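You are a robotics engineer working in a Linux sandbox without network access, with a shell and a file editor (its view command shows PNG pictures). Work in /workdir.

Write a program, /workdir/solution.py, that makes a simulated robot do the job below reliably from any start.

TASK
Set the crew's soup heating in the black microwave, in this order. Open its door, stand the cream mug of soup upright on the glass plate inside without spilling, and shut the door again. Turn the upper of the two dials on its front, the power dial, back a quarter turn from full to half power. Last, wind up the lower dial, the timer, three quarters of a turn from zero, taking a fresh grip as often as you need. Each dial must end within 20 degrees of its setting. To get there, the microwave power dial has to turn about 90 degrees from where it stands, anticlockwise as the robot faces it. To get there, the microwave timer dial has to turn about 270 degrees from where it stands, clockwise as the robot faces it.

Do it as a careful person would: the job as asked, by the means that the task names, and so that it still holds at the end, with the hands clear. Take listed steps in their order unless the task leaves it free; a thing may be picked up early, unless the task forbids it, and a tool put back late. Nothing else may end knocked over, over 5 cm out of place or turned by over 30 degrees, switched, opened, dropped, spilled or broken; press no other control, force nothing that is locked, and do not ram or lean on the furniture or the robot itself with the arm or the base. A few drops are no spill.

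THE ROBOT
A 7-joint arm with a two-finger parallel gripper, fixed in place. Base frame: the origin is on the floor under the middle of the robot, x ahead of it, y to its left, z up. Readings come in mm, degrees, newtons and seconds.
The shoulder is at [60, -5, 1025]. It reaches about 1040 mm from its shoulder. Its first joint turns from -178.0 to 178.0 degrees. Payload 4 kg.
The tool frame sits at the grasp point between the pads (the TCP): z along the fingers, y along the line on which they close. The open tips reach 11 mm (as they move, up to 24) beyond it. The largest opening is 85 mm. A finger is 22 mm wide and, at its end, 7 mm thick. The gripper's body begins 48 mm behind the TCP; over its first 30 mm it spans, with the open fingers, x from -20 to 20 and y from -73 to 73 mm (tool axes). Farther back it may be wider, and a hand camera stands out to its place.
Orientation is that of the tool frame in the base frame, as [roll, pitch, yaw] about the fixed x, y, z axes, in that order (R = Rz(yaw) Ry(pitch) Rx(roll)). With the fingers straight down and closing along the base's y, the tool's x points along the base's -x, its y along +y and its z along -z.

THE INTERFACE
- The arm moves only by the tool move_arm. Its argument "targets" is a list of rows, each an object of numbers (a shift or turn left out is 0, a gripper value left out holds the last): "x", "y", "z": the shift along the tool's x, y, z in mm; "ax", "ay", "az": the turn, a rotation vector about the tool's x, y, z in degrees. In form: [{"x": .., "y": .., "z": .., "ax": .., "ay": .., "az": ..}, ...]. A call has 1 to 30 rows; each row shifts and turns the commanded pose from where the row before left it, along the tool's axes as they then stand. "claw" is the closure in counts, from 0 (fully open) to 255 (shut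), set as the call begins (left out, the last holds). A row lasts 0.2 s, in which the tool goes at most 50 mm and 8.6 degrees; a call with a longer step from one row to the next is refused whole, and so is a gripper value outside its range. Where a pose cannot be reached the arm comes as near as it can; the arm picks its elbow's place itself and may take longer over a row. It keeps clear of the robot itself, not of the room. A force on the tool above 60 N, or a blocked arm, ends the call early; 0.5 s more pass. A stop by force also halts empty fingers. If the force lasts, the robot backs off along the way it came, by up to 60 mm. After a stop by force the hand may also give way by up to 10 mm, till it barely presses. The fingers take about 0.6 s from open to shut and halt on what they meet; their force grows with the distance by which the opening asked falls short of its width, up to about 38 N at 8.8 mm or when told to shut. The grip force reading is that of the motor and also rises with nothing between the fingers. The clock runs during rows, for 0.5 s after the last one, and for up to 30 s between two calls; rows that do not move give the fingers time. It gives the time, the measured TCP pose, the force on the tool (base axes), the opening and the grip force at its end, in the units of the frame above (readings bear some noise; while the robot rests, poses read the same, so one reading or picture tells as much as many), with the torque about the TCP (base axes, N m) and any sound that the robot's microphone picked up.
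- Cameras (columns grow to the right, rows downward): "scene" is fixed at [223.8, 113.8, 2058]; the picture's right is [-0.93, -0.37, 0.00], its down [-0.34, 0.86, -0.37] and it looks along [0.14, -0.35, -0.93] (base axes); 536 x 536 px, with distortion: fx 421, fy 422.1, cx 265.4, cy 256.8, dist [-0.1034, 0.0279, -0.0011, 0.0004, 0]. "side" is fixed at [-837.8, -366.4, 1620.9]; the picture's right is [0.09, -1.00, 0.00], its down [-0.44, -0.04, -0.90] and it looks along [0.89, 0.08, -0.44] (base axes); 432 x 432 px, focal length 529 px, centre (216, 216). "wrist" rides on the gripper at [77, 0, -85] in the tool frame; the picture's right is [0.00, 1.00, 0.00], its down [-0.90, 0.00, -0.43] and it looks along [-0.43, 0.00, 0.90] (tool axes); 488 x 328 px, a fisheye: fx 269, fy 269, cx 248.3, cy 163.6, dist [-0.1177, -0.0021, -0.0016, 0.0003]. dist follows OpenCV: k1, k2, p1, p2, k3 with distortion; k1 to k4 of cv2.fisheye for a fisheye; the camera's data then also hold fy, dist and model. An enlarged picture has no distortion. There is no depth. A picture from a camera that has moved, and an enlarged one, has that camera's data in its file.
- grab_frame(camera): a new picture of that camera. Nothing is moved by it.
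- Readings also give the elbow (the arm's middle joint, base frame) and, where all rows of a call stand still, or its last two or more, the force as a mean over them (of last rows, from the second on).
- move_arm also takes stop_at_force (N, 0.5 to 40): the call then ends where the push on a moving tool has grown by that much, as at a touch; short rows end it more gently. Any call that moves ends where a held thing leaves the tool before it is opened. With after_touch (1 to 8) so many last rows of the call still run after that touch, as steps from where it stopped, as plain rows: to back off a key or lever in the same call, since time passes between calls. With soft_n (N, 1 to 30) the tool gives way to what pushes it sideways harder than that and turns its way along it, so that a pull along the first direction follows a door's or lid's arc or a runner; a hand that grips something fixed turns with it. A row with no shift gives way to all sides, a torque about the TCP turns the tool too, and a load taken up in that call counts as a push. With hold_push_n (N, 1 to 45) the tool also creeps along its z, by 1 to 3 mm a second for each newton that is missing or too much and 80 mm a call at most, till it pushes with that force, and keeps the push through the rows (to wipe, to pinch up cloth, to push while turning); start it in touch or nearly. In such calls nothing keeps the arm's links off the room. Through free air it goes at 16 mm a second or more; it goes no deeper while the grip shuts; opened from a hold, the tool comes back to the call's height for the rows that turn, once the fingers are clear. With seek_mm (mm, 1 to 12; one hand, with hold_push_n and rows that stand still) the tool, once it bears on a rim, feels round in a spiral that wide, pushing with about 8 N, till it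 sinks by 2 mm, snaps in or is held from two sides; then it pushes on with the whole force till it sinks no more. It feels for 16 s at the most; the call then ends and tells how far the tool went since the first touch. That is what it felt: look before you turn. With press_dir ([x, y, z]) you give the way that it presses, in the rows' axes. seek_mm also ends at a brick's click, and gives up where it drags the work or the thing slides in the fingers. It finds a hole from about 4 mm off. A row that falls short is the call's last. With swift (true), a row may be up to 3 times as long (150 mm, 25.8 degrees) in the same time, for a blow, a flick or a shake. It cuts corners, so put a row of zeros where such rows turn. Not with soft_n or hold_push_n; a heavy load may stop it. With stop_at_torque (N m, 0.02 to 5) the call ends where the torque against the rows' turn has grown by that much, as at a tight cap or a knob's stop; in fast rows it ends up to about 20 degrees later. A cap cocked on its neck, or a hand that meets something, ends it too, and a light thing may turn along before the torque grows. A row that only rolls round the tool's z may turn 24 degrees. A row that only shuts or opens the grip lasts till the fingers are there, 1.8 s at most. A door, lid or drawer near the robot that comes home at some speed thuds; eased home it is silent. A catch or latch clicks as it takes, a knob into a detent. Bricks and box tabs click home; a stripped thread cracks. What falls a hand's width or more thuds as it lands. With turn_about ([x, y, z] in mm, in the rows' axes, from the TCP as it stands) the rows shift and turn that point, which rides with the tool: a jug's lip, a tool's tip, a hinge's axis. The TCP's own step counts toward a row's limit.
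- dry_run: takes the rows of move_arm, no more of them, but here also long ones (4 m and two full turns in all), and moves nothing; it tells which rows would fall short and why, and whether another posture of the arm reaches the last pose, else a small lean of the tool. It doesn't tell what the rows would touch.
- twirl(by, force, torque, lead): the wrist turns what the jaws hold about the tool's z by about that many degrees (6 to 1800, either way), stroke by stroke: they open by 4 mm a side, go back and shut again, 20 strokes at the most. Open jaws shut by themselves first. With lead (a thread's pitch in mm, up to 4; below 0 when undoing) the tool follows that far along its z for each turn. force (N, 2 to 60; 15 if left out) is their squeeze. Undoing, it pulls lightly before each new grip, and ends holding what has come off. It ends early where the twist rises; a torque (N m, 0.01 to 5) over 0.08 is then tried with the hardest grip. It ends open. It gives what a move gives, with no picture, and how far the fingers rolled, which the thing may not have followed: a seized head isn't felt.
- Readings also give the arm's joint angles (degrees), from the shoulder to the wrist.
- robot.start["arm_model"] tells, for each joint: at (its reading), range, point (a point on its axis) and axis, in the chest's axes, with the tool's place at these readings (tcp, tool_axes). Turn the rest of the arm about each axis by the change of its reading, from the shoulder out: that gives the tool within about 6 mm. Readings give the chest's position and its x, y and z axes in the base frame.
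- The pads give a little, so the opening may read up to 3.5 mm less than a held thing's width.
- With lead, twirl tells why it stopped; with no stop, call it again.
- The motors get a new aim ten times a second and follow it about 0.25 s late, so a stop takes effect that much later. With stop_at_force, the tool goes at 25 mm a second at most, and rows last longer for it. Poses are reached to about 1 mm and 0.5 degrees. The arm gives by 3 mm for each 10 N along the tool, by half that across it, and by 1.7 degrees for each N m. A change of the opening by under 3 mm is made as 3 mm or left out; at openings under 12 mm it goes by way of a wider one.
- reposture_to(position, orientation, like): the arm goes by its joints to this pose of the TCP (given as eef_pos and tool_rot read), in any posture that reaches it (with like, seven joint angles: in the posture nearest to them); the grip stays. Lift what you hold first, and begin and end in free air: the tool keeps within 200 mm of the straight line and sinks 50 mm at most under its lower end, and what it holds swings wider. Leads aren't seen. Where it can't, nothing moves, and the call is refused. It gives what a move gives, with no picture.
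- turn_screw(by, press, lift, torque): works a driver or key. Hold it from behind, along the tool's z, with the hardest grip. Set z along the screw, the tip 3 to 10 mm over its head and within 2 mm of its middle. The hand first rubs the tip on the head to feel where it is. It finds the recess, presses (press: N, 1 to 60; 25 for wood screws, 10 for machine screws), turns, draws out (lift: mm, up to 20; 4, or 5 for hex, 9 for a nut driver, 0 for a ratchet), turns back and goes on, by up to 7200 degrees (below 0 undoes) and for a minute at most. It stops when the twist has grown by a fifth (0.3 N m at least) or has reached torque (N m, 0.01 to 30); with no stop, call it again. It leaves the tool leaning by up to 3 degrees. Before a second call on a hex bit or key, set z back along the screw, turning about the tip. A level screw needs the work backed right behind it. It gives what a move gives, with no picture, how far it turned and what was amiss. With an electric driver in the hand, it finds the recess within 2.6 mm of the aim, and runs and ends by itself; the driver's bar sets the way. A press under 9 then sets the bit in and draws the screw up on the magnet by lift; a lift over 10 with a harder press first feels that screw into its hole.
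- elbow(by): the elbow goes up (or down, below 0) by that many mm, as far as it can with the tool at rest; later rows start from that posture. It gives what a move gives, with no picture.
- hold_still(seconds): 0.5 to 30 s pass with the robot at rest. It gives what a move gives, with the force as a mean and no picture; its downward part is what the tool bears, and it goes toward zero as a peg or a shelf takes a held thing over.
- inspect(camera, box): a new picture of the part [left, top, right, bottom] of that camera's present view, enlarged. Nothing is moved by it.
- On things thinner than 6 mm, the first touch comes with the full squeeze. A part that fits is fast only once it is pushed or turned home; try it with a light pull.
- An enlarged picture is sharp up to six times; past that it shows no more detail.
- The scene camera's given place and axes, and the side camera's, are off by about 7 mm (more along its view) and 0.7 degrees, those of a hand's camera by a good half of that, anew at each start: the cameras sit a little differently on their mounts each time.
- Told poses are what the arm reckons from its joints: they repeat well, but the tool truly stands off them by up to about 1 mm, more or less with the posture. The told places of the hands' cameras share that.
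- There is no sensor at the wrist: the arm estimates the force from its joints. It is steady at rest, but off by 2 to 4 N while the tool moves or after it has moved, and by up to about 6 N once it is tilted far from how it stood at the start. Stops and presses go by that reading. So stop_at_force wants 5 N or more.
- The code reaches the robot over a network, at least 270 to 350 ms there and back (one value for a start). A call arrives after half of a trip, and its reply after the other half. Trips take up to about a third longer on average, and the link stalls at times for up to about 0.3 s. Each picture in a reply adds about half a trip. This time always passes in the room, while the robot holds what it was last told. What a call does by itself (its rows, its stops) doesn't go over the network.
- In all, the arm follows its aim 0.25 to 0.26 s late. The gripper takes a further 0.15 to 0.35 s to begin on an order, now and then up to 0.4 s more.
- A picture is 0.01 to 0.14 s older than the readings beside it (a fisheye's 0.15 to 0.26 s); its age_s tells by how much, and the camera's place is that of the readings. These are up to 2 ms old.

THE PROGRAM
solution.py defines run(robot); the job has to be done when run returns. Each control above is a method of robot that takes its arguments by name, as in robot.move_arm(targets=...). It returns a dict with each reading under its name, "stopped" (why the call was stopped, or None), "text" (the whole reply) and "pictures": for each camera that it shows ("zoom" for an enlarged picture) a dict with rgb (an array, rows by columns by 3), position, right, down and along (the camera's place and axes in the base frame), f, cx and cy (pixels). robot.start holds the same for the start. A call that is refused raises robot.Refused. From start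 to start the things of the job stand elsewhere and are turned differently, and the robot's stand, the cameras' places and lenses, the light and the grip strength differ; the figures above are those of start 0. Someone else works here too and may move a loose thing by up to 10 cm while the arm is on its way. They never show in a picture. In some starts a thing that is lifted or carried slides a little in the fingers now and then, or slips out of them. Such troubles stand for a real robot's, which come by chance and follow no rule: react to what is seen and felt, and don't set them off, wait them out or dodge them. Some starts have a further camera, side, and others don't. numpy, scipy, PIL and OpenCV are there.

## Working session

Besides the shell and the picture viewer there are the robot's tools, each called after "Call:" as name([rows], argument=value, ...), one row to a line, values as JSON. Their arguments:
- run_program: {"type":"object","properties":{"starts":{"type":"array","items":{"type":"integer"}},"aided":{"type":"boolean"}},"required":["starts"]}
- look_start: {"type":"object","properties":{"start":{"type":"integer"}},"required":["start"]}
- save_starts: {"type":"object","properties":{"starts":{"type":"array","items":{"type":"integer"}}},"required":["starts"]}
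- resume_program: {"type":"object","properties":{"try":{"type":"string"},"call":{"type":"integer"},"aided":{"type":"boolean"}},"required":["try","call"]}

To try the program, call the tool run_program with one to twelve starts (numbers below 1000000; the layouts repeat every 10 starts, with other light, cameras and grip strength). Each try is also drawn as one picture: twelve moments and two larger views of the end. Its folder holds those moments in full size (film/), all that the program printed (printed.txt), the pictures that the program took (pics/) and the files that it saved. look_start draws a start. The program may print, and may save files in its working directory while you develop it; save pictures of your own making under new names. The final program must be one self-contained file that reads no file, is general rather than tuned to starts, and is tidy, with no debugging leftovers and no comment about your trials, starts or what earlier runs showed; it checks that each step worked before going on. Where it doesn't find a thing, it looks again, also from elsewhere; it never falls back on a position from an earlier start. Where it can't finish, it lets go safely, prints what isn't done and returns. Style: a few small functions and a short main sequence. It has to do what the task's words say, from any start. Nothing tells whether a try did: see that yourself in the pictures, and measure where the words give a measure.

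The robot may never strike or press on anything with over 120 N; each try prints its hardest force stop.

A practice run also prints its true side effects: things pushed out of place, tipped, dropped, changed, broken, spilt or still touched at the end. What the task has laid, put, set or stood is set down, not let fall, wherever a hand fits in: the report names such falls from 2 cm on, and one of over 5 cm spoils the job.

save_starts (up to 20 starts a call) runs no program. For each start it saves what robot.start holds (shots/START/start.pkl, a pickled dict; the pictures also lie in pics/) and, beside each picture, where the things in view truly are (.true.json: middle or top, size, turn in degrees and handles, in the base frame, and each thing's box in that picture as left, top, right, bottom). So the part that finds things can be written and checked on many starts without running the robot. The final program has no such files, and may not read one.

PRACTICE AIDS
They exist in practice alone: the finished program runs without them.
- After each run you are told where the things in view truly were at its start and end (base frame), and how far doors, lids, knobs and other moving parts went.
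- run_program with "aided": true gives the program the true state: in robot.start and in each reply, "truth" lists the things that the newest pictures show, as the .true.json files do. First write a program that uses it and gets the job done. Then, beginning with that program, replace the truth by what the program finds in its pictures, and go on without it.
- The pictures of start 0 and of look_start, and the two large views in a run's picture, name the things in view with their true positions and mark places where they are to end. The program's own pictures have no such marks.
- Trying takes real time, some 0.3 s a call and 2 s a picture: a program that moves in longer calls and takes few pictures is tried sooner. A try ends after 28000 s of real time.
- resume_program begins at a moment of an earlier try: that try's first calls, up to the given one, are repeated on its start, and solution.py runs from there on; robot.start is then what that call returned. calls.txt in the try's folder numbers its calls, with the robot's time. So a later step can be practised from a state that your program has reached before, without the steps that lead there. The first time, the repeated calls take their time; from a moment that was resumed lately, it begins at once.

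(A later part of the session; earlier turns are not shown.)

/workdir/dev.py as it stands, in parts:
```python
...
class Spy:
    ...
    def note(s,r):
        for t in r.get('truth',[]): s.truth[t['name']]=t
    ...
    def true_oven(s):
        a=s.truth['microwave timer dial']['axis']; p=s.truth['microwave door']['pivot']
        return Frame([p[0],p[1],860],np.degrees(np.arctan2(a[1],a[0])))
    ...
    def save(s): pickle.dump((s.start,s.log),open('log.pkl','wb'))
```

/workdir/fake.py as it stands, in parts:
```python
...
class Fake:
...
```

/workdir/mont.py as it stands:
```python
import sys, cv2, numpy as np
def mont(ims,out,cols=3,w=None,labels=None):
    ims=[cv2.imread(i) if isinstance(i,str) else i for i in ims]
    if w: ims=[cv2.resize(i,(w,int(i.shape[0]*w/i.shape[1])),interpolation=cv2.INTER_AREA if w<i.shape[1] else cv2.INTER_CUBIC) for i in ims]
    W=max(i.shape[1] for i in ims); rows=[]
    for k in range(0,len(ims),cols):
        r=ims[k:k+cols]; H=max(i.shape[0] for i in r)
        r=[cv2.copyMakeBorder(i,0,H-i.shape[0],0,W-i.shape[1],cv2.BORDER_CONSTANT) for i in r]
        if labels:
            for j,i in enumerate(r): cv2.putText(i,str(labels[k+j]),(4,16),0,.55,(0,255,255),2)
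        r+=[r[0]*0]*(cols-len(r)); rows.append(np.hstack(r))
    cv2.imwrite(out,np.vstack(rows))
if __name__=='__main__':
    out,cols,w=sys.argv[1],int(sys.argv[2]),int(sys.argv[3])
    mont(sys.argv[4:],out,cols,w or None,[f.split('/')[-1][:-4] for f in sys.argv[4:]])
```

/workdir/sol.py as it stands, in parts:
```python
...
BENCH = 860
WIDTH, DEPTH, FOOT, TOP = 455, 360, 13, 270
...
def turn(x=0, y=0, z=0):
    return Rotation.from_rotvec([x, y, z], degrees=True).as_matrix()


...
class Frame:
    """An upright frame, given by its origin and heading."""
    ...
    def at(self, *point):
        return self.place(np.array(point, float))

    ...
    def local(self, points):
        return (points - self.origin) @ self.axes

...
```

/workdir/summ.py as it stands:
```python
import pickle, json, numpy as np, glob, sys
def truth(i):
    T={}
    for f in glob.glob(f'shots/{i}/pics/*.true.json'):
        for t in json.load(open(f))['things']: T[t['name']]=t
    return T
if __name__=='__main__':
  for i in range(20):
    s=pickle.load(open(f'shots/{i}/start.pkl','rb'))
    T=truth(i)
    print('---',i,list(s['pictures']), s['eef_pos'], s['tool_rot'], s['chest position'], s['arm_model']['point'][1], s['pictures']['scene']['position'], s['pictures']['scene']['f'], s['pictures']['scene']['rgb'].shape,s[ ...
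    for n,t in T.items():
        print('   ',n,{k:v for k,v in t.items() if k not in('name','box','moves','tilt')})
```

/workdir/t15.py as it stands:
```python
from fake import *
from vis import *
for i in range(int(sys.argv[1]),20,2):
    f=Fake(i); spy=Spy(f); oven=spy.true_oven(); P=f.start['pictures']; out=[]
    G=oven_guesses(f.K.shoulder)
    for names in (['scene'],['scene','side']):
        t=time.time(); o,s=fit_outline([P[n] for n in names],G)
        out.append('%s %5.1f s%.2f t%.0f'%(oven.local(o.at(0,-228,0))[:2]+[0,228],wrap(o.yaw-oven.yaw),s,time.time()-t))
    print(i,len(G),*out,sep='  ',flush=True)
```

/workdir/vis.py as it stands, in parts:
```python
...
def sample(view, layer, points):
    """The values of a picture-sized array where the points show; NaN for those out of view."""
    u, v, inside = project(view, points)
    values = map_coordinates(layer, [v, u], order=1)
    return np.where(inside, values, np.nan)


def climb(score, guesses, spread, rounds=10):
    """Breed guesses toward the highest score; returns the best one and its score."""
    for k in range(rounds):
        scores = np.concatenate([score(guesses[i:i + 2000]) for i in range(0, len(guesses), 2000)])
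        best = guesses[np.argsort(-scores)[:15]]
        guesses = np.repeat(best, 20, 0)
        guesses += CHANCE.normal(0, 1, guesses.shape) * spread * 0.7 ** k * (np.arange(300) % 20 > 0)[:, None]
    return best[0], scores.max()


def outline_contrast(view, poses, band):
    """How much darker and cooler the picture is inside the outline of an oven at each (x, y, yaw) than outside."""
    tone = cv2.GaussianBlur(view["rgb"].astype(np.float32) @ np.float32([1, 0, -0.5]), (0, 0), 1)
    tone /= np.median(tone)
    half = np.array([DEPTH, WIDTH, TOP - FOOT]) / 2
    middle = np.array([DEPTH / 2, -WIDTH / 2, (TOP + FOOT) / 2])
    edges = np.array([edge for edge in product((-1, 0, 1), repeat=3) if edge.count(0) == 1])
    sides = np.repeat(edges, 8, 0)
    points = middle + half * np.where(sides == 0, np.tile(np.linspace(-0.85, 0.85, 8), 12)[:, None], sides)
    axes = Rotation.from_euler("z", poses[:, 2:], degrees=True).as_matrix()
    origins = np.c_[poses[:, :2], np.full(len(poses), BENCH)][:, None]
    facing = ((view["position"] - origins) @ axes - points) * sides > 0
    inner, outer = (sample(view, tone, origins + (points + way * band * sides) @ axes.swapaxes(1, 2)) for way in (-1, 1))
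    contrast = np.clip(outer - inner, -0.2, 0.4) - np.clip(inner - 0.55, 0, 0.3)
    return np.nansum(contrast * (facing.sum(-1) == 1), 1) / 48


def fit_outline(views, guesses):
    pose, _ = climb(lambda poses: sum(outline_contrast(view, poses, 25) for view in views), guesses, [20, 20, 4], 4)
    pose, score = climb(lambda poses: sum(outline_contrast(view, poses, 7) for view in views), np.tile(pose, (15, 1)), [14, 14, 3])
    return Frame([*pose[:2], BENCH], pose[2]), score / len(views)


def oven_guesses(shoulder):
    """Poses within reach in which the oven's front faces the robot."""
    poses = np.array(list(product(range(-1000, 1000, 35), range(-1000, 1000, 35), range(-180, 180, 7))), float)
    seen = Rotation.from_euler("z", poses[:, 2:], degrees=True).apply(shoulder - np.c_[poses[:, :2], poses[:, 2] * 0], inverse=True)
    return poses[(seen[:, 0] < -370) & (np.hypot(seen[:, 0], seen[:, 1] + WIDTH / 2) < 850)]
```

View /workdir/v/sc.png

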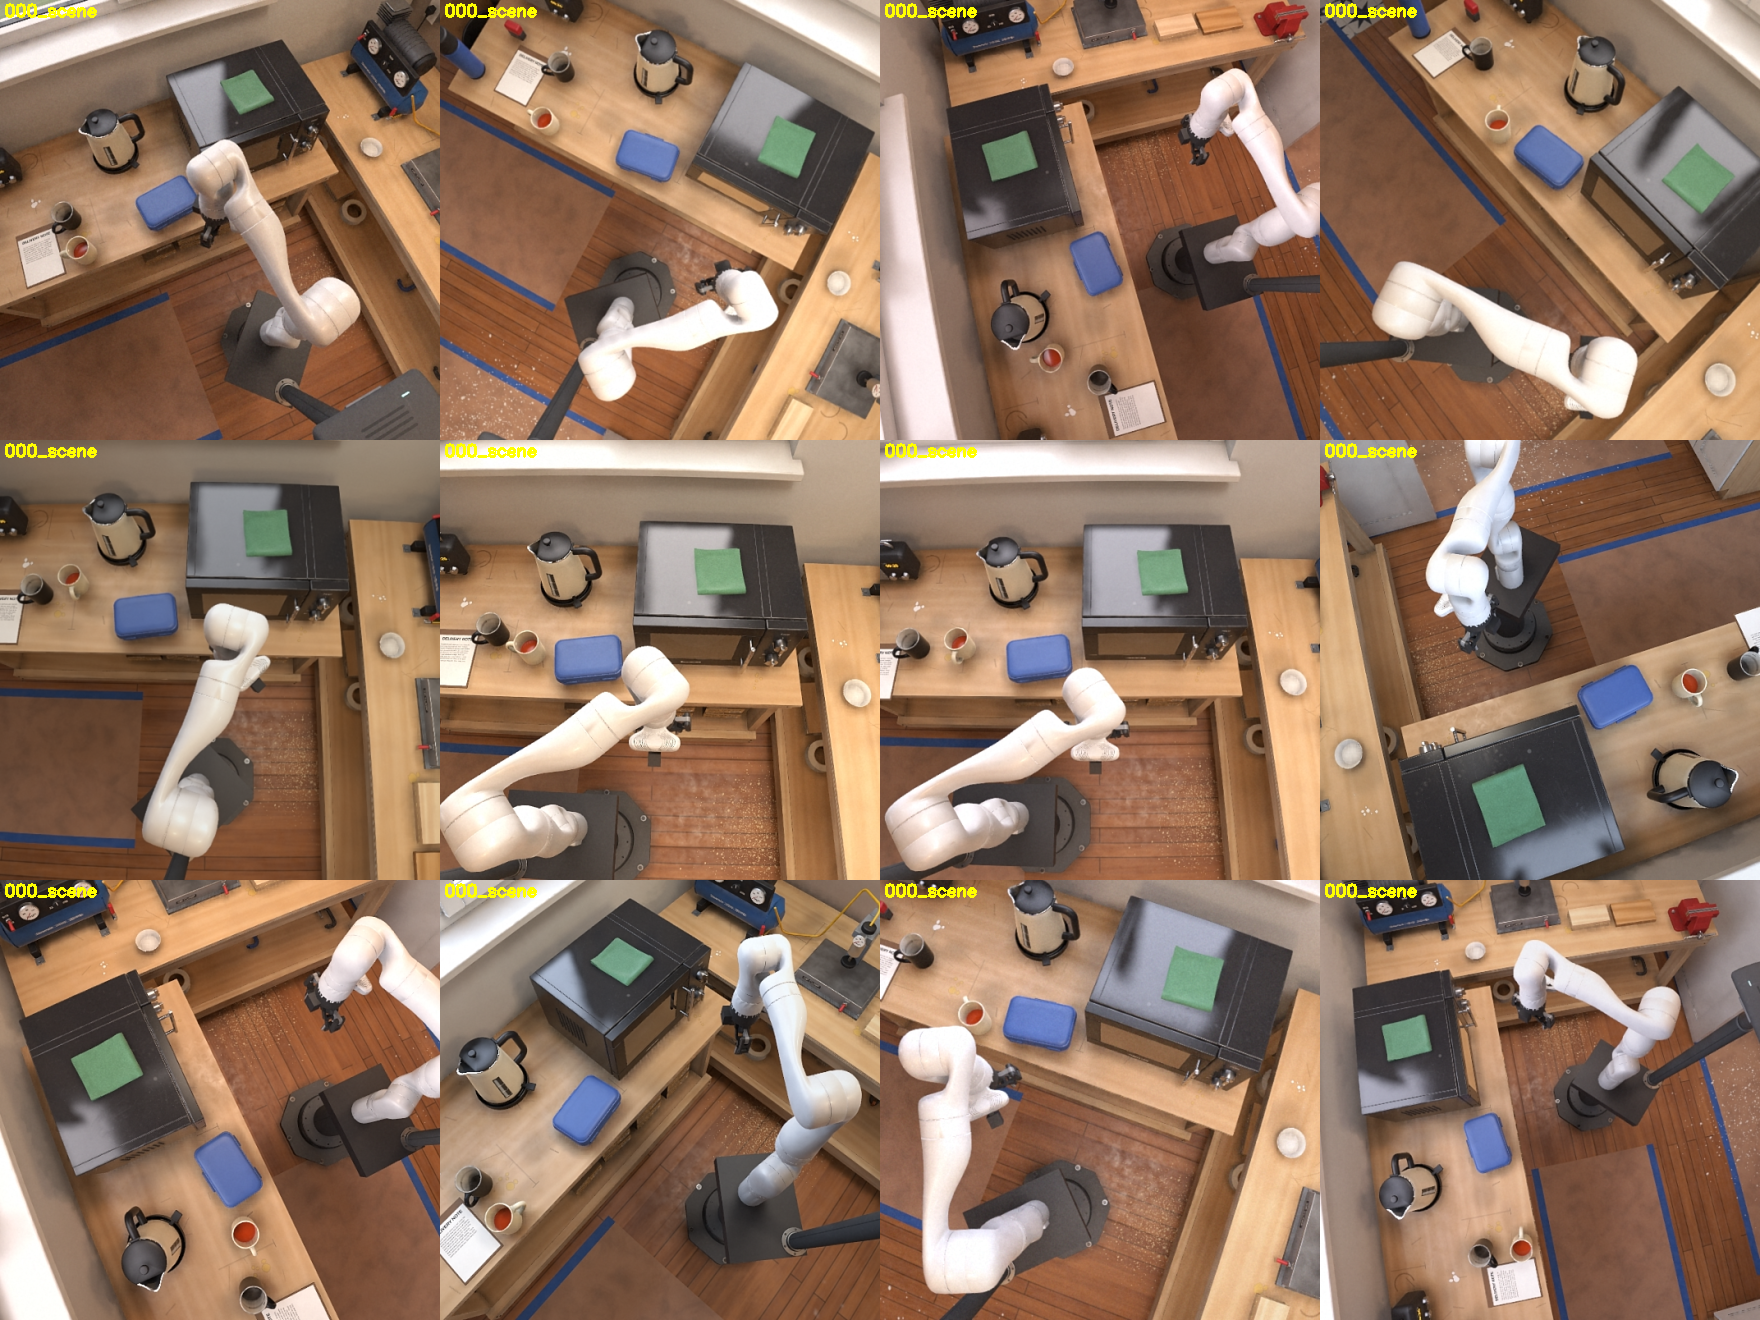

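```bash
cd /workdir && cat > t16.py <<'E'
from fake import *
from vis import *
from mont import mont
ims=[]
for i in (0,1,2,3,4,7,9,11,13,19,15,17):
    f=Fake(i); c=f.start['pictures']['scene']; rgb=cv2.GaussianBlur(c['rgb'].astype(np.float32),(0,0),1)
    w=(rgb[...,0]-rgb[...,2])/(rgb[...,0]+rgb[...,2]+60)
    print(i,np.percentile(w,[2,10,20,50,80]).round(2).tolist())
    ims.append(cv2.applyColorMap(np.clip((w+0.1)/0.4*255,0,255).astype(np.uint8),cv2.COLORMAP_JET))
mont(ims,'v/w.png',4,400)
E
python3 t16.py
```

```text
0 [-0.15, 0.04, 0.07, 0.21, 0.29]
1 [-0.21, 0.01, 0.05, 0.23, 0.27]
2 [-0.14, 0.03, 0.06, 0.2, 0.28]
3 [-0.21, 0.01, 0.05, 0.23, 0.27]
4 [-0.19, 0.02, 0.07, 0.22, 0.27]
7 [-0.27, -0.05, -0.0, 0.17, 0.23]
9 [-0.22, -0.02, 0.02, 0.15, 0.25]
11 [-0.15, 0.05, 0.09, 0.25, 0.31]
13 [-0.05, -0.01, 0.03, 0.19, 0.25]
19 [-0.23, -0.0, 0.03, 0.18, 0.25]
15 [-0.05, 0.0, 0.04, 0.13, 0.26]
17 [-0.23, -0.0, 0.05, 0.21, 0.27]
```

View /workdir/v/w.png

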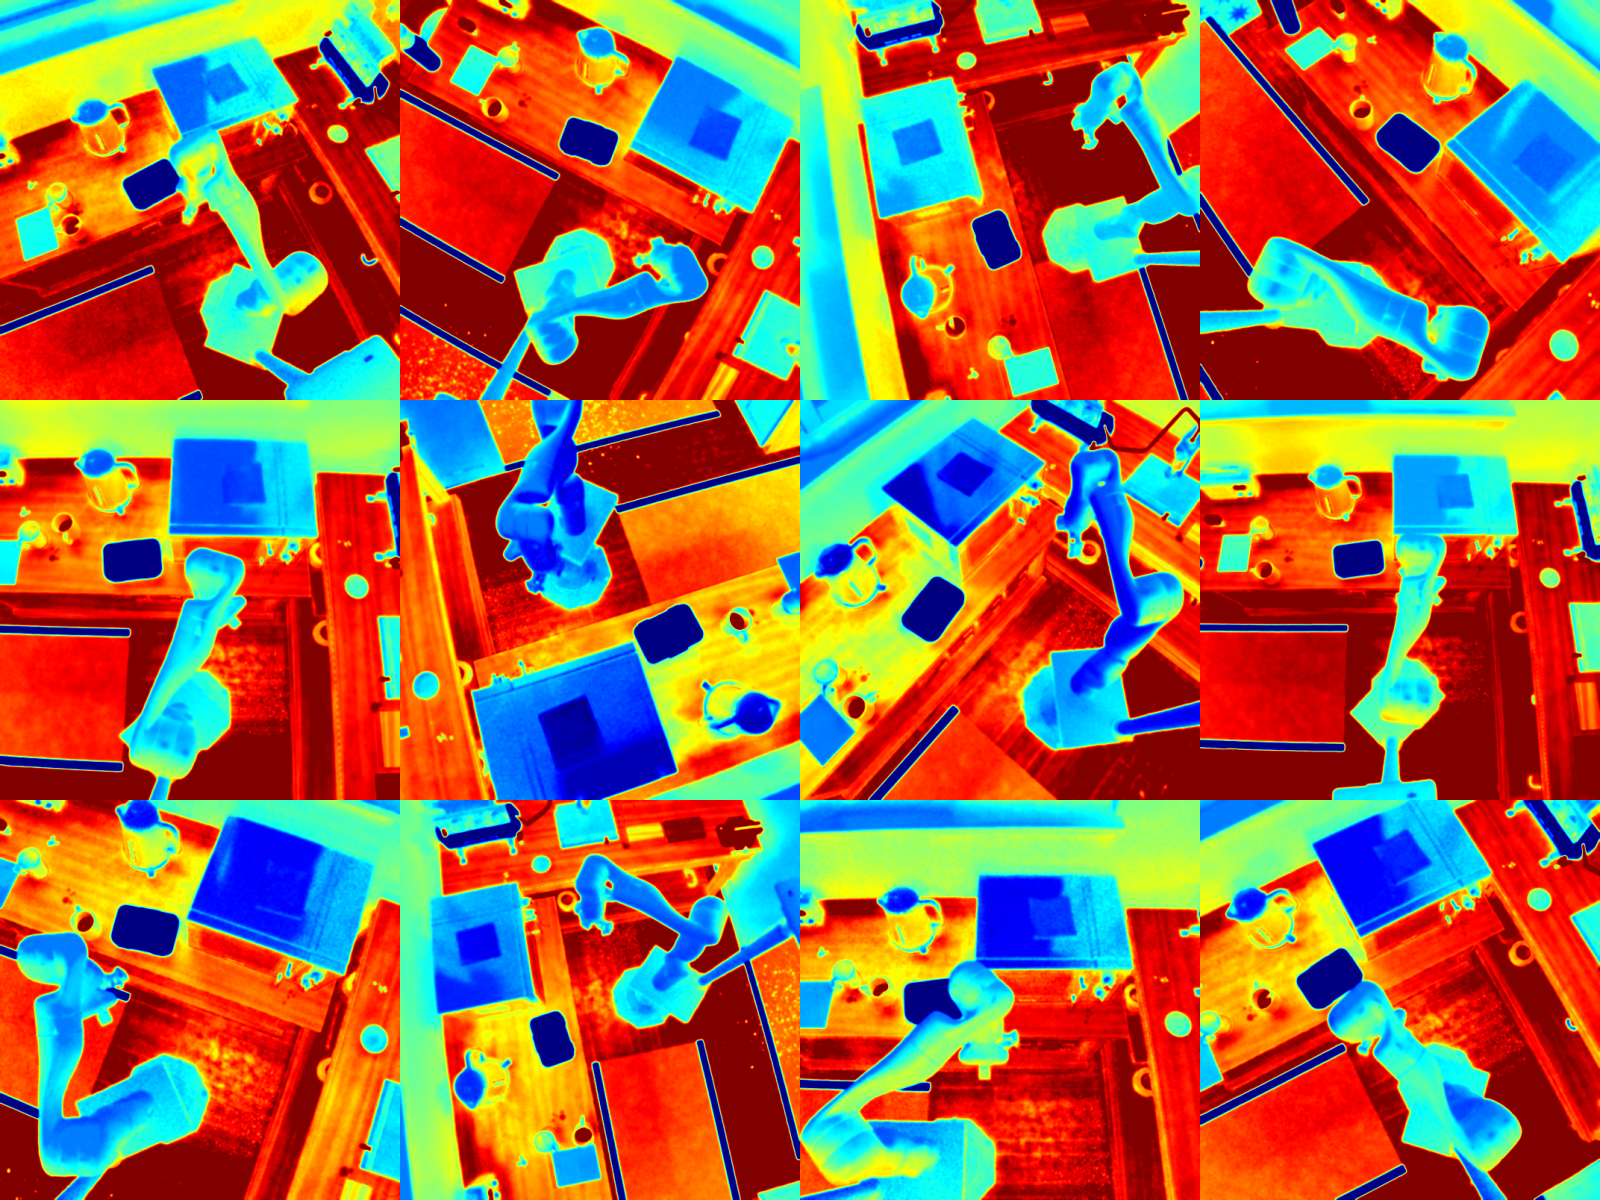

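```bash
cd /workdir && python3 - <<'E'
s=open('vis.py').read()
a=s.index('def outline_contrast'); b=s.index('def oven_guesses')
s=s[:a]+'''def warmth(view):
    red, _, blue = cv2.GaussianBlur(view["rgb"].astype(np.float32), (0, 0), 1).transpose(2, 0, 1)
    return (red - blue) / (red + blue + 60)


def top_contrast(view, warm, poses, band):
    """How well an oven's top at each (x, y, yaw) fits a grey patch among warmer things."""
    half, middle = np.array([DEPTH, WIDTH, 0]) / 2, np.array([DEPTH / 2, -WIDTH / 2, TOP])
    sides = np.repeat([(1, 0, 0), (-1, 0, 0), (0, 1, 0), (0, -1, 0)], 12, 0)
    rim = half * np.where(sides == 0, np.tile(np.linspace(-0.9, 0.9, 12), 4)[:, None], sides)
    axes = Rotation.from_euler("z", poses[:, 2:], degrees=True).as_matrix()
    origins = np.c_[poses[:, :2], np.full(len(poses), BENCH)][:, None]
    core, inner, outer = (sample(view, warm, origins + (middle + points) @ axes.swapaxes(1, 2))
                          for points in (0.6 * rim, rim - band * sides, rim + band * sides))
    colourful = np.clip(np.abs(np.stack([core, inner])) - 0.1, 0, 0.1).sum(0)
    return np.nansum(np.clip(outer - inner, -0.1, 0.1) - colourful, 1) / 4.8


def fit_top(views, guesses):
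    warm = [warmth(view) for view in views]
    for band, spread, rounds in ((25, [20, 20, 4], 5), (8, [12, 12, 2.5], 10)):
        pose, score = climb(lambda poses: sum(top_contrast(*pair, poses, band) for pair in zip(views, warm)), guesses, spread, rounds)
        guesses = pose[None]
    return Frame([*pose[:2], BENCH], pose[2]), score / len(views)


'''+s[b:]
s=s.replace("guesses = np.repeat(best, 20, 0)","guesses = best[np.arange(300) // 20 % len(best)]")
open('vis.py','w').write(s)
E
sed -i 's/fit_outline/fit_top/' t15.py; (python3 t15.py 0 > /tmp/a.txt &  python3 t15.py 1 > /tmp/b.txt; wait; cat /tmp/a.txt /tmp/b.txt | sort -n)
```

```text
0  22187  [-5.2 -6.5]  -1.0 s0.77 t1  [-7.8 -7.7]  -0.5 s0.50 t1
1  22215  [ 2.7 10. ]  -0.7 s0.85 t1  [ 2.8 10. ]  -0.6 s0.41 t1
2  22217  [-5.2 14.2]  -0.6 s0.81 t1  [-5.4 12.1]  -0.5 s0.57 t1
3  22203  [-10.6 -12.7]  -0.1 s0.69 t0  [-11.  -10.7]  -0.2 s0.40 t1
4  22218  [-0.1 -1.5]   0.3 s0.84 t0  [-1.3 -1.8]   0.5 s0.43 t1
5  22215  [-13.5  -8.1]   0.3 s0.81 t0  [-14.2  -4.8]   0.2 s0.53 t1
6  22207  [-3.9 -9.7]   0.9 s0.86 t0  [-5.5 -1.9]   0.5 s0.49 t1
7  22208  [-10.7   5.5]  -0.8 s0.79 t0  [-3.3 -1.2]  -0.0 s0.52 t1
8  22213  [-3.2 11. ]  -1.3 s0.98 t0  [-2.9  9.1]  -1.2 s0.70 t1
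9  22213  [2.4 6.9]   0.8 s0.85 t0  [3.2 9.4]   0.7 s0.57 t1
10  22204  [-2.2  7.9]   0.0 s0.81 t1  [-1.7  5.9]  -0.0 s0.47 t1
11  22200  [ 5.9 24.9]  -0.2 s0.78 t1  [ 4.7 23.7]  -0.4 s0.51 t1
12  22210  [ 19.8 -18.2]   1.0 s0.90 t1  [ 17.6 -17.1]   1.8 s0.46 t1
13  22194  [-8.7  2.1]   0.2 s0.89 t0  [-9.4 -1.1]   0.4 s0.43 t1
14  22184  [ 0.  -2.2]   0.0 s0.69 t0  [-0.7 -1.1]   0.2 s0.43 t1
15  22198  [-7.7 -9.7]   1.1 s0.84 t0  [-6.4  3.2]  -0.4 s0.49 t1
16  22218  [-4.7 -5.6]   0.6 s0.87 t0  [-6.2 -6.2]   0.5 s0.55 t1
17  22187  [-4.2 -2.4]  -0.4 s0.85 t0  [-7.1 -7.7]   0.4 s0.66 t1
18  22187  [-10.3  21.5]  -0.4 s0.92 t0  [-9.5 20.2]  -0.5 s0.56 t1
19  22214  [25.2 14.6]  -1.0 s0.86 t1  [25.3 14.5]  -0.8 s0.42 t1
```

```bash
cd /workdir; python3 mont.py v/lk.png 4 440 $(for s in 008_start3 008_start7; do for k in 0 1; do ls runs/$s/pics/*png | grep -v 000_ | head -8 | awk -v k=$k 'NR%2!=k'; done; done)
```

```text
(no output)
```

View /workdir/v/lk.png

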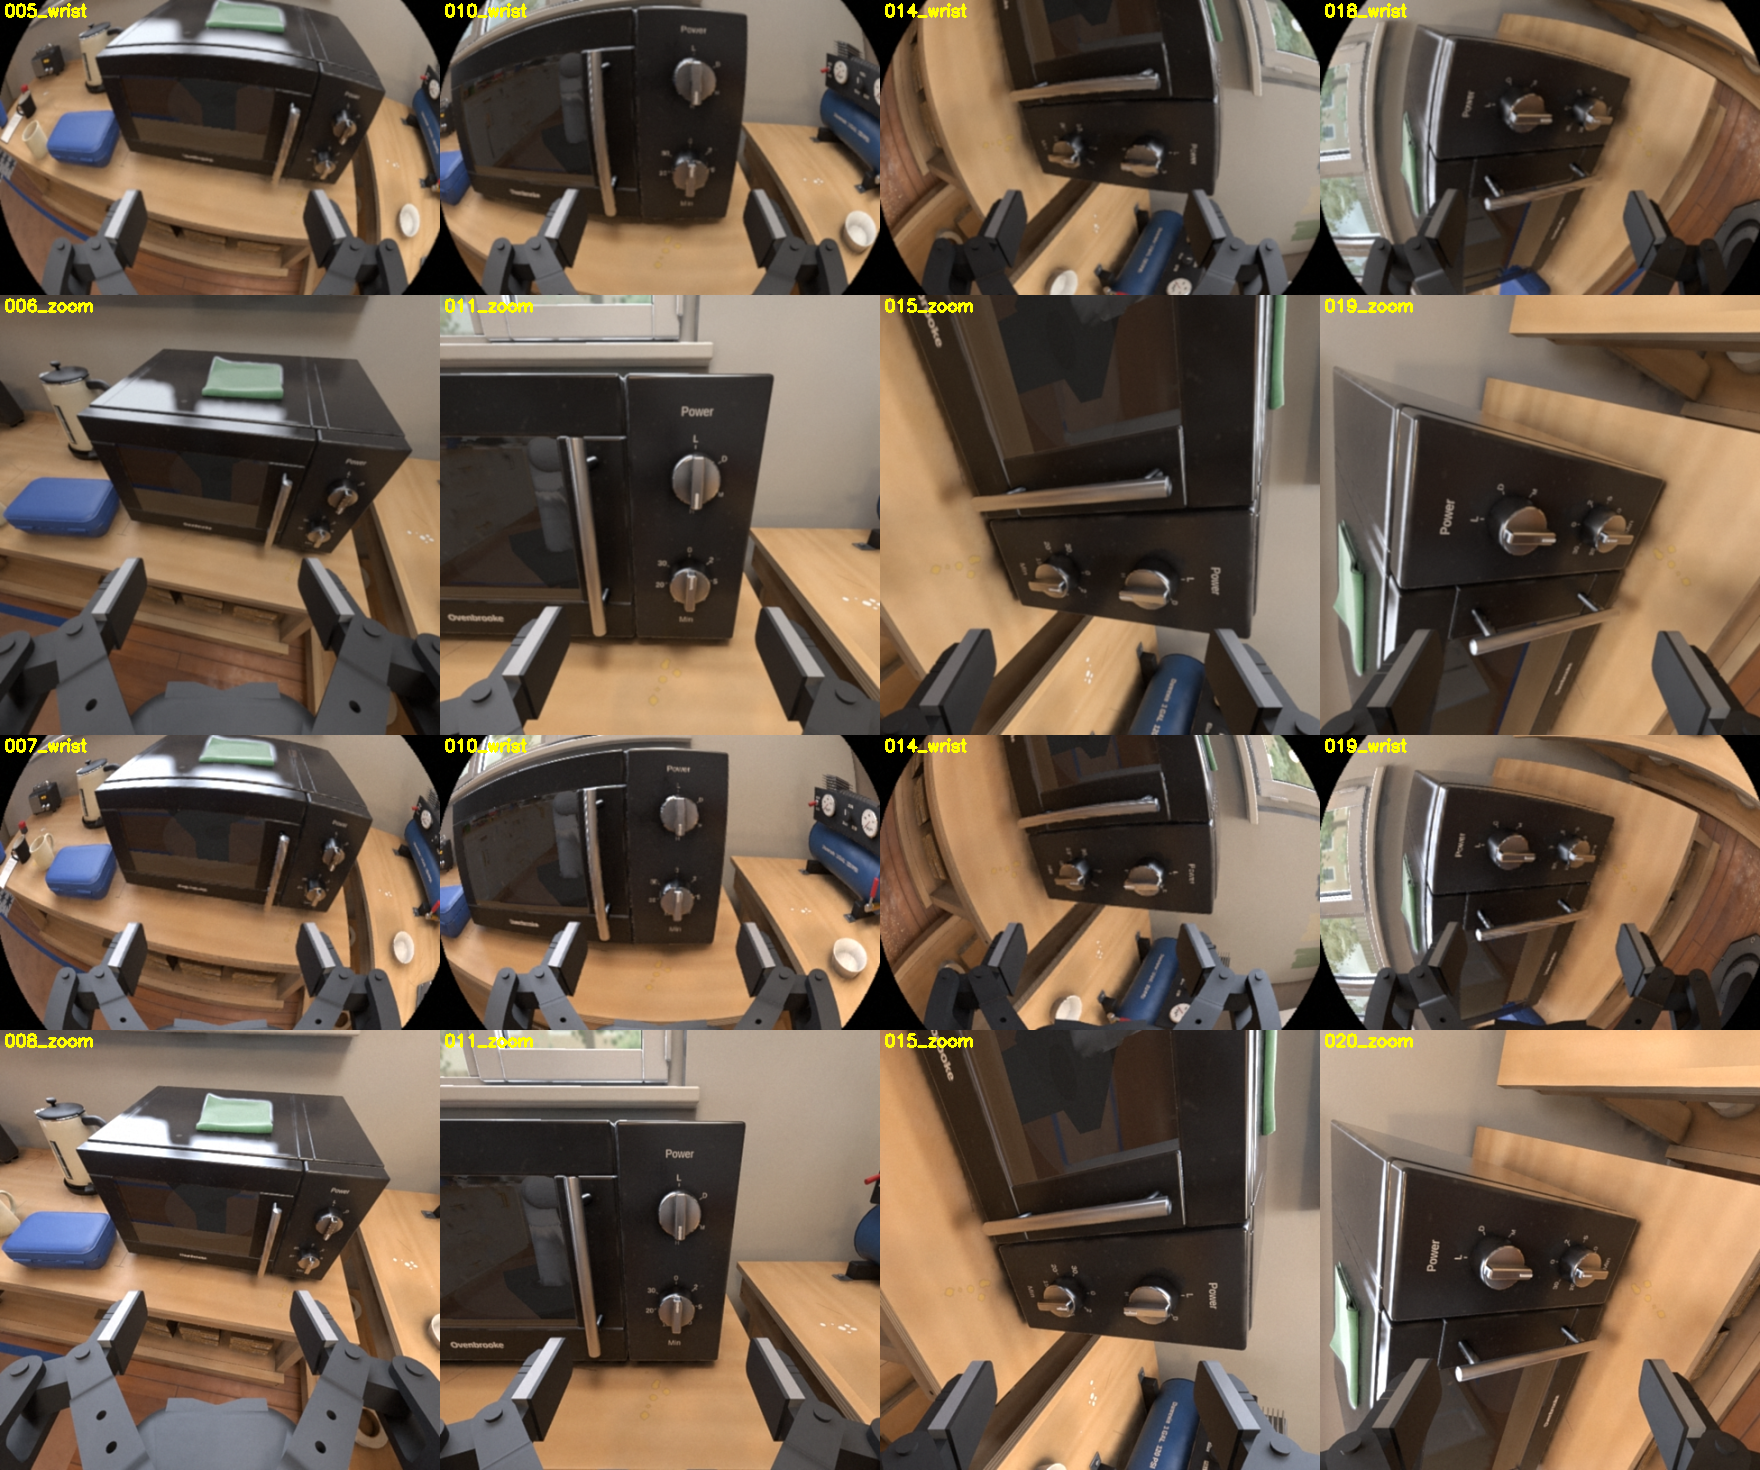

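```bash
cd /workdir && cat > data.py <<'E'
from dev import *
import glob
def runs(pat='00[78]'):
    for d in sorted(glob.glob(f'runs/{pat}_start*'),key=lambda d:int(d.split('start')[1])):
        try: start,log=pickle.load(open(d+'/log.pkl','rb'))
        except Exception as e: print(d,e); continue
        yield d,start,log
class R0:
    Refused=Exception
    def __init__(s,st): s.start=st
def pics(start,log):
    """(index, kind, picture, last reading, spy with truth)"""
    spy=Spy(R0(start)); last=start
    for n,(name,k,r) in enumerate(log):
        spy.note(r)
        if 'eef_pos' in r: last=r
        for kind,c in (r.get('pictures') or {}).items(): yield n+1,kind,c,last,spy
E
cat >> vis.py <<'E'


LETTERING = [((-400.7, 242.7), (23, 7)), ((-401, 43.2), (13, 7)), ((-165, 37), (47, 7))]


def find_lettering(view, oven):
    """The words on the oven's front that show in a picture, as (true place, place where the picture has it)."""
    y, z = np.meshgrid(np.arange(-520.0, -60), np.arange(-40.0, 330))
    flat = sample(view, view["rgb"].mean(2), oven.place(np.stack([0 * y, y, z], -1)))
    flat = np.nan_to_num(flat, nan=255).astype(np.float32)
    ground = cv2.morphologyEx(cv2.GaussianBlur(flat, (0, 0), 0.7), cv2.MORPH_OPEN, np.ones((11, 11)))
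    ink = np.maximum(flat - ground - 8, 0)
    noise = ink + np.maximum(ground - 90, 0)
    found, shift, reach = [], np.zeros(2), 55
    for place, (wide, high) in LETTERING:
        inside = cv2.boxFilter(ink, -1, (wide, high), normalize=False)
        around = (cv2.boxFilter(noise, -1, (wide + 14, high + 14), normalize=False)
                  - cv2.boxFilter(ink, -1, (wide + 4, high + 4), normalize=False))
        fit = (inside - 2 * around) / (wide * high) * (np.hypot(y - place[0] - shift[0], z - place[1] - shift[1]) < reach)
        k = np.unravel_index(fit.argmax(), fit.shape)
        weight = ink * (np.abs(y - y[k]) < wide / 2 + 4) * (np.abs(z - z[k]) < high / 2 + 3)
        if fit[k] > 4:
            seen = np.array([np.average(y, weights=weight), np.average(z, weights=weight)])
            found.append((np.r_[0, place], oven.at(0, *seen), fit[k]))
            shift, reach = seen - place, 14 if place[1] > 200 else 30
    return found
E
cat > t17.py <<'E'
from data import *
from vis import *
from mont import mont
ims=[]
for d,start,log in runs():
    k=0;out=[]
    for n,kind,c,last,spy in pics(start,log):
        if kind=='zoom' and k<4:
            k+=1; oven=spy.true_oven()
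            F=find_lettering(c,oven)
            out.append(' '.join('%s%s%.0f'%({242:'P',43:'M',37:'L'}[int(p[2])],(oven.local(q)-p)[1:],s) for p,q,s in F))
    print(d[-1],' | '.join(out))
E
python3 t17.py
```

```text
0 P[6.3 1. ]33 M[9.3 4.6]5 L[0.3 7.2]15 | P[2.4 0.4]35 M[3.4 4.1]25 L[-6.5  6.1]39 | P[ 2.7 -5.1]38 M[ 3.6 -3.4]19 | P[-3.2  1.8]42 M[-4.6  8. ]7 L[-18.2  11.8]27
1 P[ 1.4 -2.9]47 M[ 4.8 -4. ]14 L[ 0.  -0.8]36 | P[ 0.4 -0.2]41 M[ 3.  -3.1]35 L[ 0.8 -0.9]52 | P[-1.8 -1.6]46 M[ 0.5 -6.5]28 | P[1.7 0.6]50 M[-0.8 -1.1]6 L[-4.5  4.8]40
2 P[ 3.6 -2.1]41 M[ 3.  -3.2]8 L[-0.7 -3.9]25 | P[ 3.8 -2.1]41 M[ 3.  -2.6]35 L[-1.7 -2.5]52 | P[-0.6 -3.4]46 M[-1.8 -5.4]27 | P[1.7 1.6]47 M[0.4 2.7]10 L[-5.3  2.6]36
3 P[-3.  -0.9]39 M[-1.4 -1.3]6 L[-8.3  1.6]18 | P[-2.1 -0.6]45 M[-1.7 -2.4]33 L[-6.6  0.3]51 | P[-1.6  0.8]49 M[0.1 0.1]26 L[-16.3   0.7]12 | P[ 0.8 -2. ]54 M[-3.1 -7. ]10 L[-4.2 -3.7]29
4 P[-2.   3.3]44 M[-2.3  4.4]13 L[-9.   2.4]26 | P[-2.6  1.5]47 M[-3.9 -0.5]31 L[-7.5 -1.7]54 | P[1.7 2.8]47 M[0.7 1.7]24 | P[-0.5 -3.6]50 M[-5.9 -7.8]6 L[-4.5 -9.3]31
5 P[-1.3 -1. ]52 M[ 0.1 -0.7]16 L[-6.2 -1.2]51 | P[-1.7 -0.7]47 M[-1.7 -1.1]40 L[-9.9 -1.3]50 | P[-1.   2.6]49 M[-1.3  2. ]32 | P[ 2. -2.]51 M[ 0.7 -3.2]10 L[-4.1 -2. ]54
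6 P[ 4.2 -3.5]46 M[ 4.8 -4. ]13 L[-3.  -3.3]33 | P[ 2.6 -3.1]41 M[ 3.2 -0.5]36 L[-7.8  0.9]46 | P[-1.  -4.6]45 M[-1.7 -3.5]28 | P[0.9 0.1]53 M[1.6 2.7]13 L[-5.9  3.5]40
7 P[ 3.4 -5.7]50 M[ 4.4 -4.7]17 L[-1.8 -3. ]36 | P[ 1.3 -5.7]42 M[ 1.5 -2. ]35 L[-8.6 -0.4]56 | P[-2.8 -4.5]51 M[-2.9 -2.6]32 | P[ 2.2 -1.6]56 M[1.7 2.1]19 L[-7.5  4.3]46
8 P[3.3 3.1]51 M[5.2 9.7]6 L[-8.2 14.4]25 | P[-1.6  0.8]50 M[-0.5  7.7]46 L[-15.   11.6]61 | P[ 5.5 -1.2]52 M[7.5 7.8]27 | P[-4.9 -3.4]56 M[-7.3  2.6]9 L[-20.5   7. ]35
9 P[4.4 4.4]46 M[6.5 7.2]11 L[-1.5  9.3]30 | P[4.7 3.9]38 M[4.7 3. ]30 L[-4.6  4.7]38 | P[ 3.  -3.9]41 M[ 4.8 -6.1]25 | P[-3.3  5.1]49 M[-5.2  7.5]11 L[-16.2  10.3]38
```

```bash
cd /workdir && cat > t18.py <<'E'
from data import *
from vis import *
S=[]
for i,(d,start,log) in enumerate(runs()):
    k=0
    for n,kind,c,last,spy in pics(start,log):
        if kind=='zoom' and k<4:
            k+=1; oven=spy.true_oven(); R=Rotation.from_euler('xyz',last['tool_rot'],degrees=True).as_matrix()
            for p,q,s in find_lettering(c,oven):
                j={242:0,43:1,37:2}[int(p[2])]
                if s>15 and not(j==1 and k in(1,4)) and not (j==2 and k==3):
                    r=q-c['position']; S.append((i,k,j,oven,R,np.array(c['position']),r/np.linalg.norm(r)))
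M0=np.array([[0,*p] for p,_ in LETTERING],float)
def res(x):
    M=M0+x[:9].reshape(3,3); m=x[9:].reshape(-1,6); out=[]
    for i,k,j,oven,R,p,r in S:
        out.append(np.cross(oven.place(M[j])-p-R@m[i,:3],R@turn(*m[i,3:])@R.T@r)/0.6)
    return np.r_[np.ravel(out),(m/[3,3,3,.4,.4,.4]).ravel()]
r=least_squares(res,np.zeros(69),loss='soft_l1')
print(M0+r.x[:9].reshape(3,3)); np.set_printoptions(precision=2); print(r.x[9:].reshape(-1,6)); np.save('mounts.npy',r.x[9:].reshape(-1,6))
e=np.linalg.norm(res(r.x)[:3*len(S)].reshape(-1,3),axis=1)*.6
for i in range(10): print(i,' '.join('%d%s%.1f'%(s[1],'PML'[s[2]],v) for s,v in zip(S,e) if s[0]==i))
E
python3 t18.py
```

```text
[[  -0.4 -400.8  242.6]
 [  -0.2 -400.8   41.8]
 [   0.8 -169.1   36.3]]
[[-0.11  1.8  -5.59 -0.21 -0.21 -0.23]
 [ 0.32 -0.55  1.49 -0.38 -0.03 -0.48]
 [ 0.77  2.22 -1.63 -0.25  0.21  0.22]
 [ 1.31 -0.18  0.8   0.35 -0.19  0.01]
 [-0.77 -2.84  0.68 -0.13 -0.11  0.54]
 [ 1.44 -1.92 -0.85 -0.07 -0.02  0.15]
 [ 0.76  3.46 -6.13  0.16  0.5   0.1 ]
 [ 4.46  0.21 -6.38 -0.21  0.11 -0.1 ]
 [-0.91 -1.28 -8.72  0.2  -0.27 -0.31]
 [-1.18  5.48  0.38  0.2  -0.56  0.07]]
0 1P0.1 2P0.4 2M0.6 2L0.2 3P0.3 3M0.5 4P0.7 4L0.3
1 1P0.7 1L0.4 2P0.3 2M0.4 2L0.3 3P0.1 3M1.1 4P1.4 4L1.1
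2 1P0.2 1L0.2 2P0.6 2M0.3 2L0.5 3P0.3 3M0.4 4P0.2 4L0.8
3 1P0.2 1L0.8 2P0.3 2M0.2 2L0.8 3P0.7 3M0.9 4P0.2 4L0.6
4 1P0.1 1L0.4 2P0.2 2M0.2 2L0.6 3P0.6 3M0.9 4P0.7 4L1.8
5 1P0.1 1L0.5 2P0.8 2M0.8 2L1.7 3P1.5 3M0.8 4P1.0 4L0.9
6 1P0.2 1L0.1 2P0.2 2M0.6 2L0.5 3P0.2 3M0.1 4P0.1 4L0.4
7 1P0.2 1L0.9 2P0.4 2M0.5 2L0.6 3P0.2 3M0.3 4P0.9 4L0.1
8 1P0.2 1L0.4 2P0.5 2M0.3 2L0.4 3P0.2 3M1.0 4P0.3 4L0.5
9 1P0.2 1L0.4 2P0.3 2M0.2 2L1.8 3P0.3 3M0.4 4P0.2 4L0.6
```

```bash
cd /workdir && sed -i 's/^LETTERING = .*/LETTERING = [((-401, 242.6), (23, 7)), ((-401, 41.8), (13, 7)), ((-169, 36.3), (47, 7))]/' vis.py && cat > t19.py <<'E'
exec(open('t18.py').read().split('def res')[0])
mounts=np.load('mounts.npy')
for zs in (0.3,3,30):
  print('z prior',zs)
  for i in range(10):
    T=[s for s in S if s[0]==i]; true=T[0][3]
    def res(x):
        o=Frame(true.origin+x[:3],true.yaw+x[3]); m=x[4:]
        return np.r_[np.ravel([np.cross(o.place(M0[j])-p-R@m[:3],R@turn(*m[3:])@R.T@r)/.6 for _,k,j,_,R,p,r in T]),m/[3,3,4,.35,.35,.35],x[2]/zs]
    r=least_squares(res,np.zeros(10),loss='soft_l1'); x=r.x; o=Frame(true.origin+x[:3],true.yaw+x[3])
    print(i,'dial',true.local(o.at(0,-401,145))-[0,-401,145],'hinge',true.local(o.at(0,0,0)),'yaw %.2f'%x[3],'mount',x[4:7]-mounts[i,:3])
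E
python3 t19.py
```

```text
Traceback (most recent call last):
  File "/workdir/t19.py", line 1, in <module>
    exec(open('t18.py').read().split('def res')[0])
    ~~~~^^^^^^^^^^^^^^^^^^^^^^^^^^^^^^^^^^^^^^^^^^^
  File "<string>", line 10, in <module>
KeyError: 41
```

```bash
cd /workdir && sed -i 's/{242:0,43:1,37:2}/{242:0,41:1,36:2}/' t18.py && python3 t19.py
```

```text
z prior 0.3
0 dial [-0.  -0.3 -0. ] hinge [ 2.3 -0.3 -0. ] yaw -0.33 mount [-0.3  0.3 -0.1]
1 dial [-1.5  1.1  0. ] hinge [1.  1.1 0. ] yaw -0.36 mount [ 0.4  0.3 -0.5]
2 dial [-0.3  0.4 -0.1] hinge [ 0.2  0.4 -0.1] yaw -0.07 mount [ 0.7  0.4 -0.1]
3 dial [-1.2 -0.  -0.1] hinge [ 1.  -0.  -0.1] yaw -0.32 mount [-0.1  0.4 -0.5]
4 dial [-1.8 -0.1 -0.1] hinge [-0.9 -0.1 -0.1] yaw -0.14 mount [ 0.4  0.7 -0.8]
5 dial [1.1 0.3 0.2] hinge [3.3 0.3 0.2] yaw -0.32 mount [ 0.4 -0.2  0.6]
6 dial [-0.2  0.3  0.1] hinge [1.5 0.3 0.1] yaw -0.26 mount [ 0.3  0.1 -0.2]
7 dial [ 0.3 -0.2 -0.1] hinge [ 1.8 -0.2 -0.1] yaw -0.22 mount [-0.   0.3  0. ]
8 dial [0.6 0.4 0. ] hinge [2.1 0.4 0. ] yaw -0.21 mount [ 0.3 -0.1  0.2]
9 dial [-0.4  0.2  0. ] hinge [4.1 0.2 0. ] yaw -0.65 mount [-0.9 -0.1 -0.3]
z prior 3
0 dial [ 0.1 -0.3 -0.2] hinge [ 2.5 -0.3 -0.2] yaw -0.33 mount [-0.4  0.3  0.1]
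1 dial [-1.5  1.1  0.1] hinge [0.9 1.1 0.1] yaw -0.35 mount [ 0.4  0.3 -0.6]
2 dial [-0.1  0.4 -0.2] hinge [ 0.4  0.4 -0.2] yaw -0.07 mount [0.6 0.4 0.1]
3 dial [-1.  -0.  -0.3] hinge [ 1.3 -0.  -0.3] yaw -0.32 mount [-0.2  0.4 -0.2]
4 dial [-1.5 -0.  -0.4] hinge [-0.5 -0.  -0.4] yaw -0.14 mount [ 0.3  0.7 -0.4]
5 dial [0.1 0.3 0.9] hinge [2.6 0.3 0.9] yaw -0.35 mount [ 0.4 -0.2 -0.3]
6 dial [-0.5  0.3  0.3] hinge [1.3 0.3 0.3] yaw -0.26 mount [ 0.4  0.1 -0.5]
7 dial [ 0.4 -0.2 -0.2] hinge [ 2.  -0.2 -0.2] yaw -0.22 mount [-0.1  0.3  0.2]
8 dial [0.6 0.4 0. ] hinge [2.1 0.4 0. ] yaw -0.21 mount [ 0.3 -0.1  0.2]
9 dial [-0.5  0.2  0. ] hinge [4.  0.2 0. ] yaw -0.65 mount [-0.9 -0.1 -0.3]
z prior 30
0 dial [ 0.1 -0.3 -0.2] hinge [ 2.5 -0.3 -0.2] yaw -0.33 mount [-0.4  0.3  0.1]
1 dial [-1.5  1.1  0.1] hinge [0.9 1.1 0.1] yaw -0.35 mount [ 0.4  0.3 -0.6]
2 dial [-0.1  0.4 -0.2] hinge [ 0.4  0.4 -0.2] yaw -0.07 mount [0.6 0.4 0.1]
3 dial [-1.  -0.  -0.3] hinge [ 1.3 -0.  -0.3] yaw -0.32 mount [-0.2  0.4 -0.2]
4 dial [-1.5 -0.  -0.4] hinge [-0.5 -0.  -0.4] yaw -0.14 mount [ 0.3  0.7 -0.4]
5 dial [0.1 0.3 0.9] hinge [2.5 0.3 0.9] yaw -0.35 mount [ 0.4 -0.2 -0.4]
6 dial [-0.5  0.3  0.3] hinge [1.3 0.3 0.3] yaw -0.26 mount [ 0.4  0.1 -0.5]
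7 dial [ 0.5 -0.2 -0.2] hinge [ 2.  -0.2 -0.2] yaw -0.22 mount [-0.1  0.3  0.2]
8 dial [0.6 0.4 0. ] hinge [2.1 0.4 0. ] yaw -0.21 mount [ 0.3 -0.1  0.2]
9 dial [-0.5  0.2  0. ] hinge [4.  0.2 0. ] yaw -0.65 mount [-0.9 -0.1 -0.3]
```

```bash
cd /workdir; python3 mont.py v/mg.png 5 360 $(for s in 008_start3 007_start2; do ls runs/$s/pics/*png | grep -v 000_ | tail -n +9 | head -15; done)
```

```text
(no output)
```

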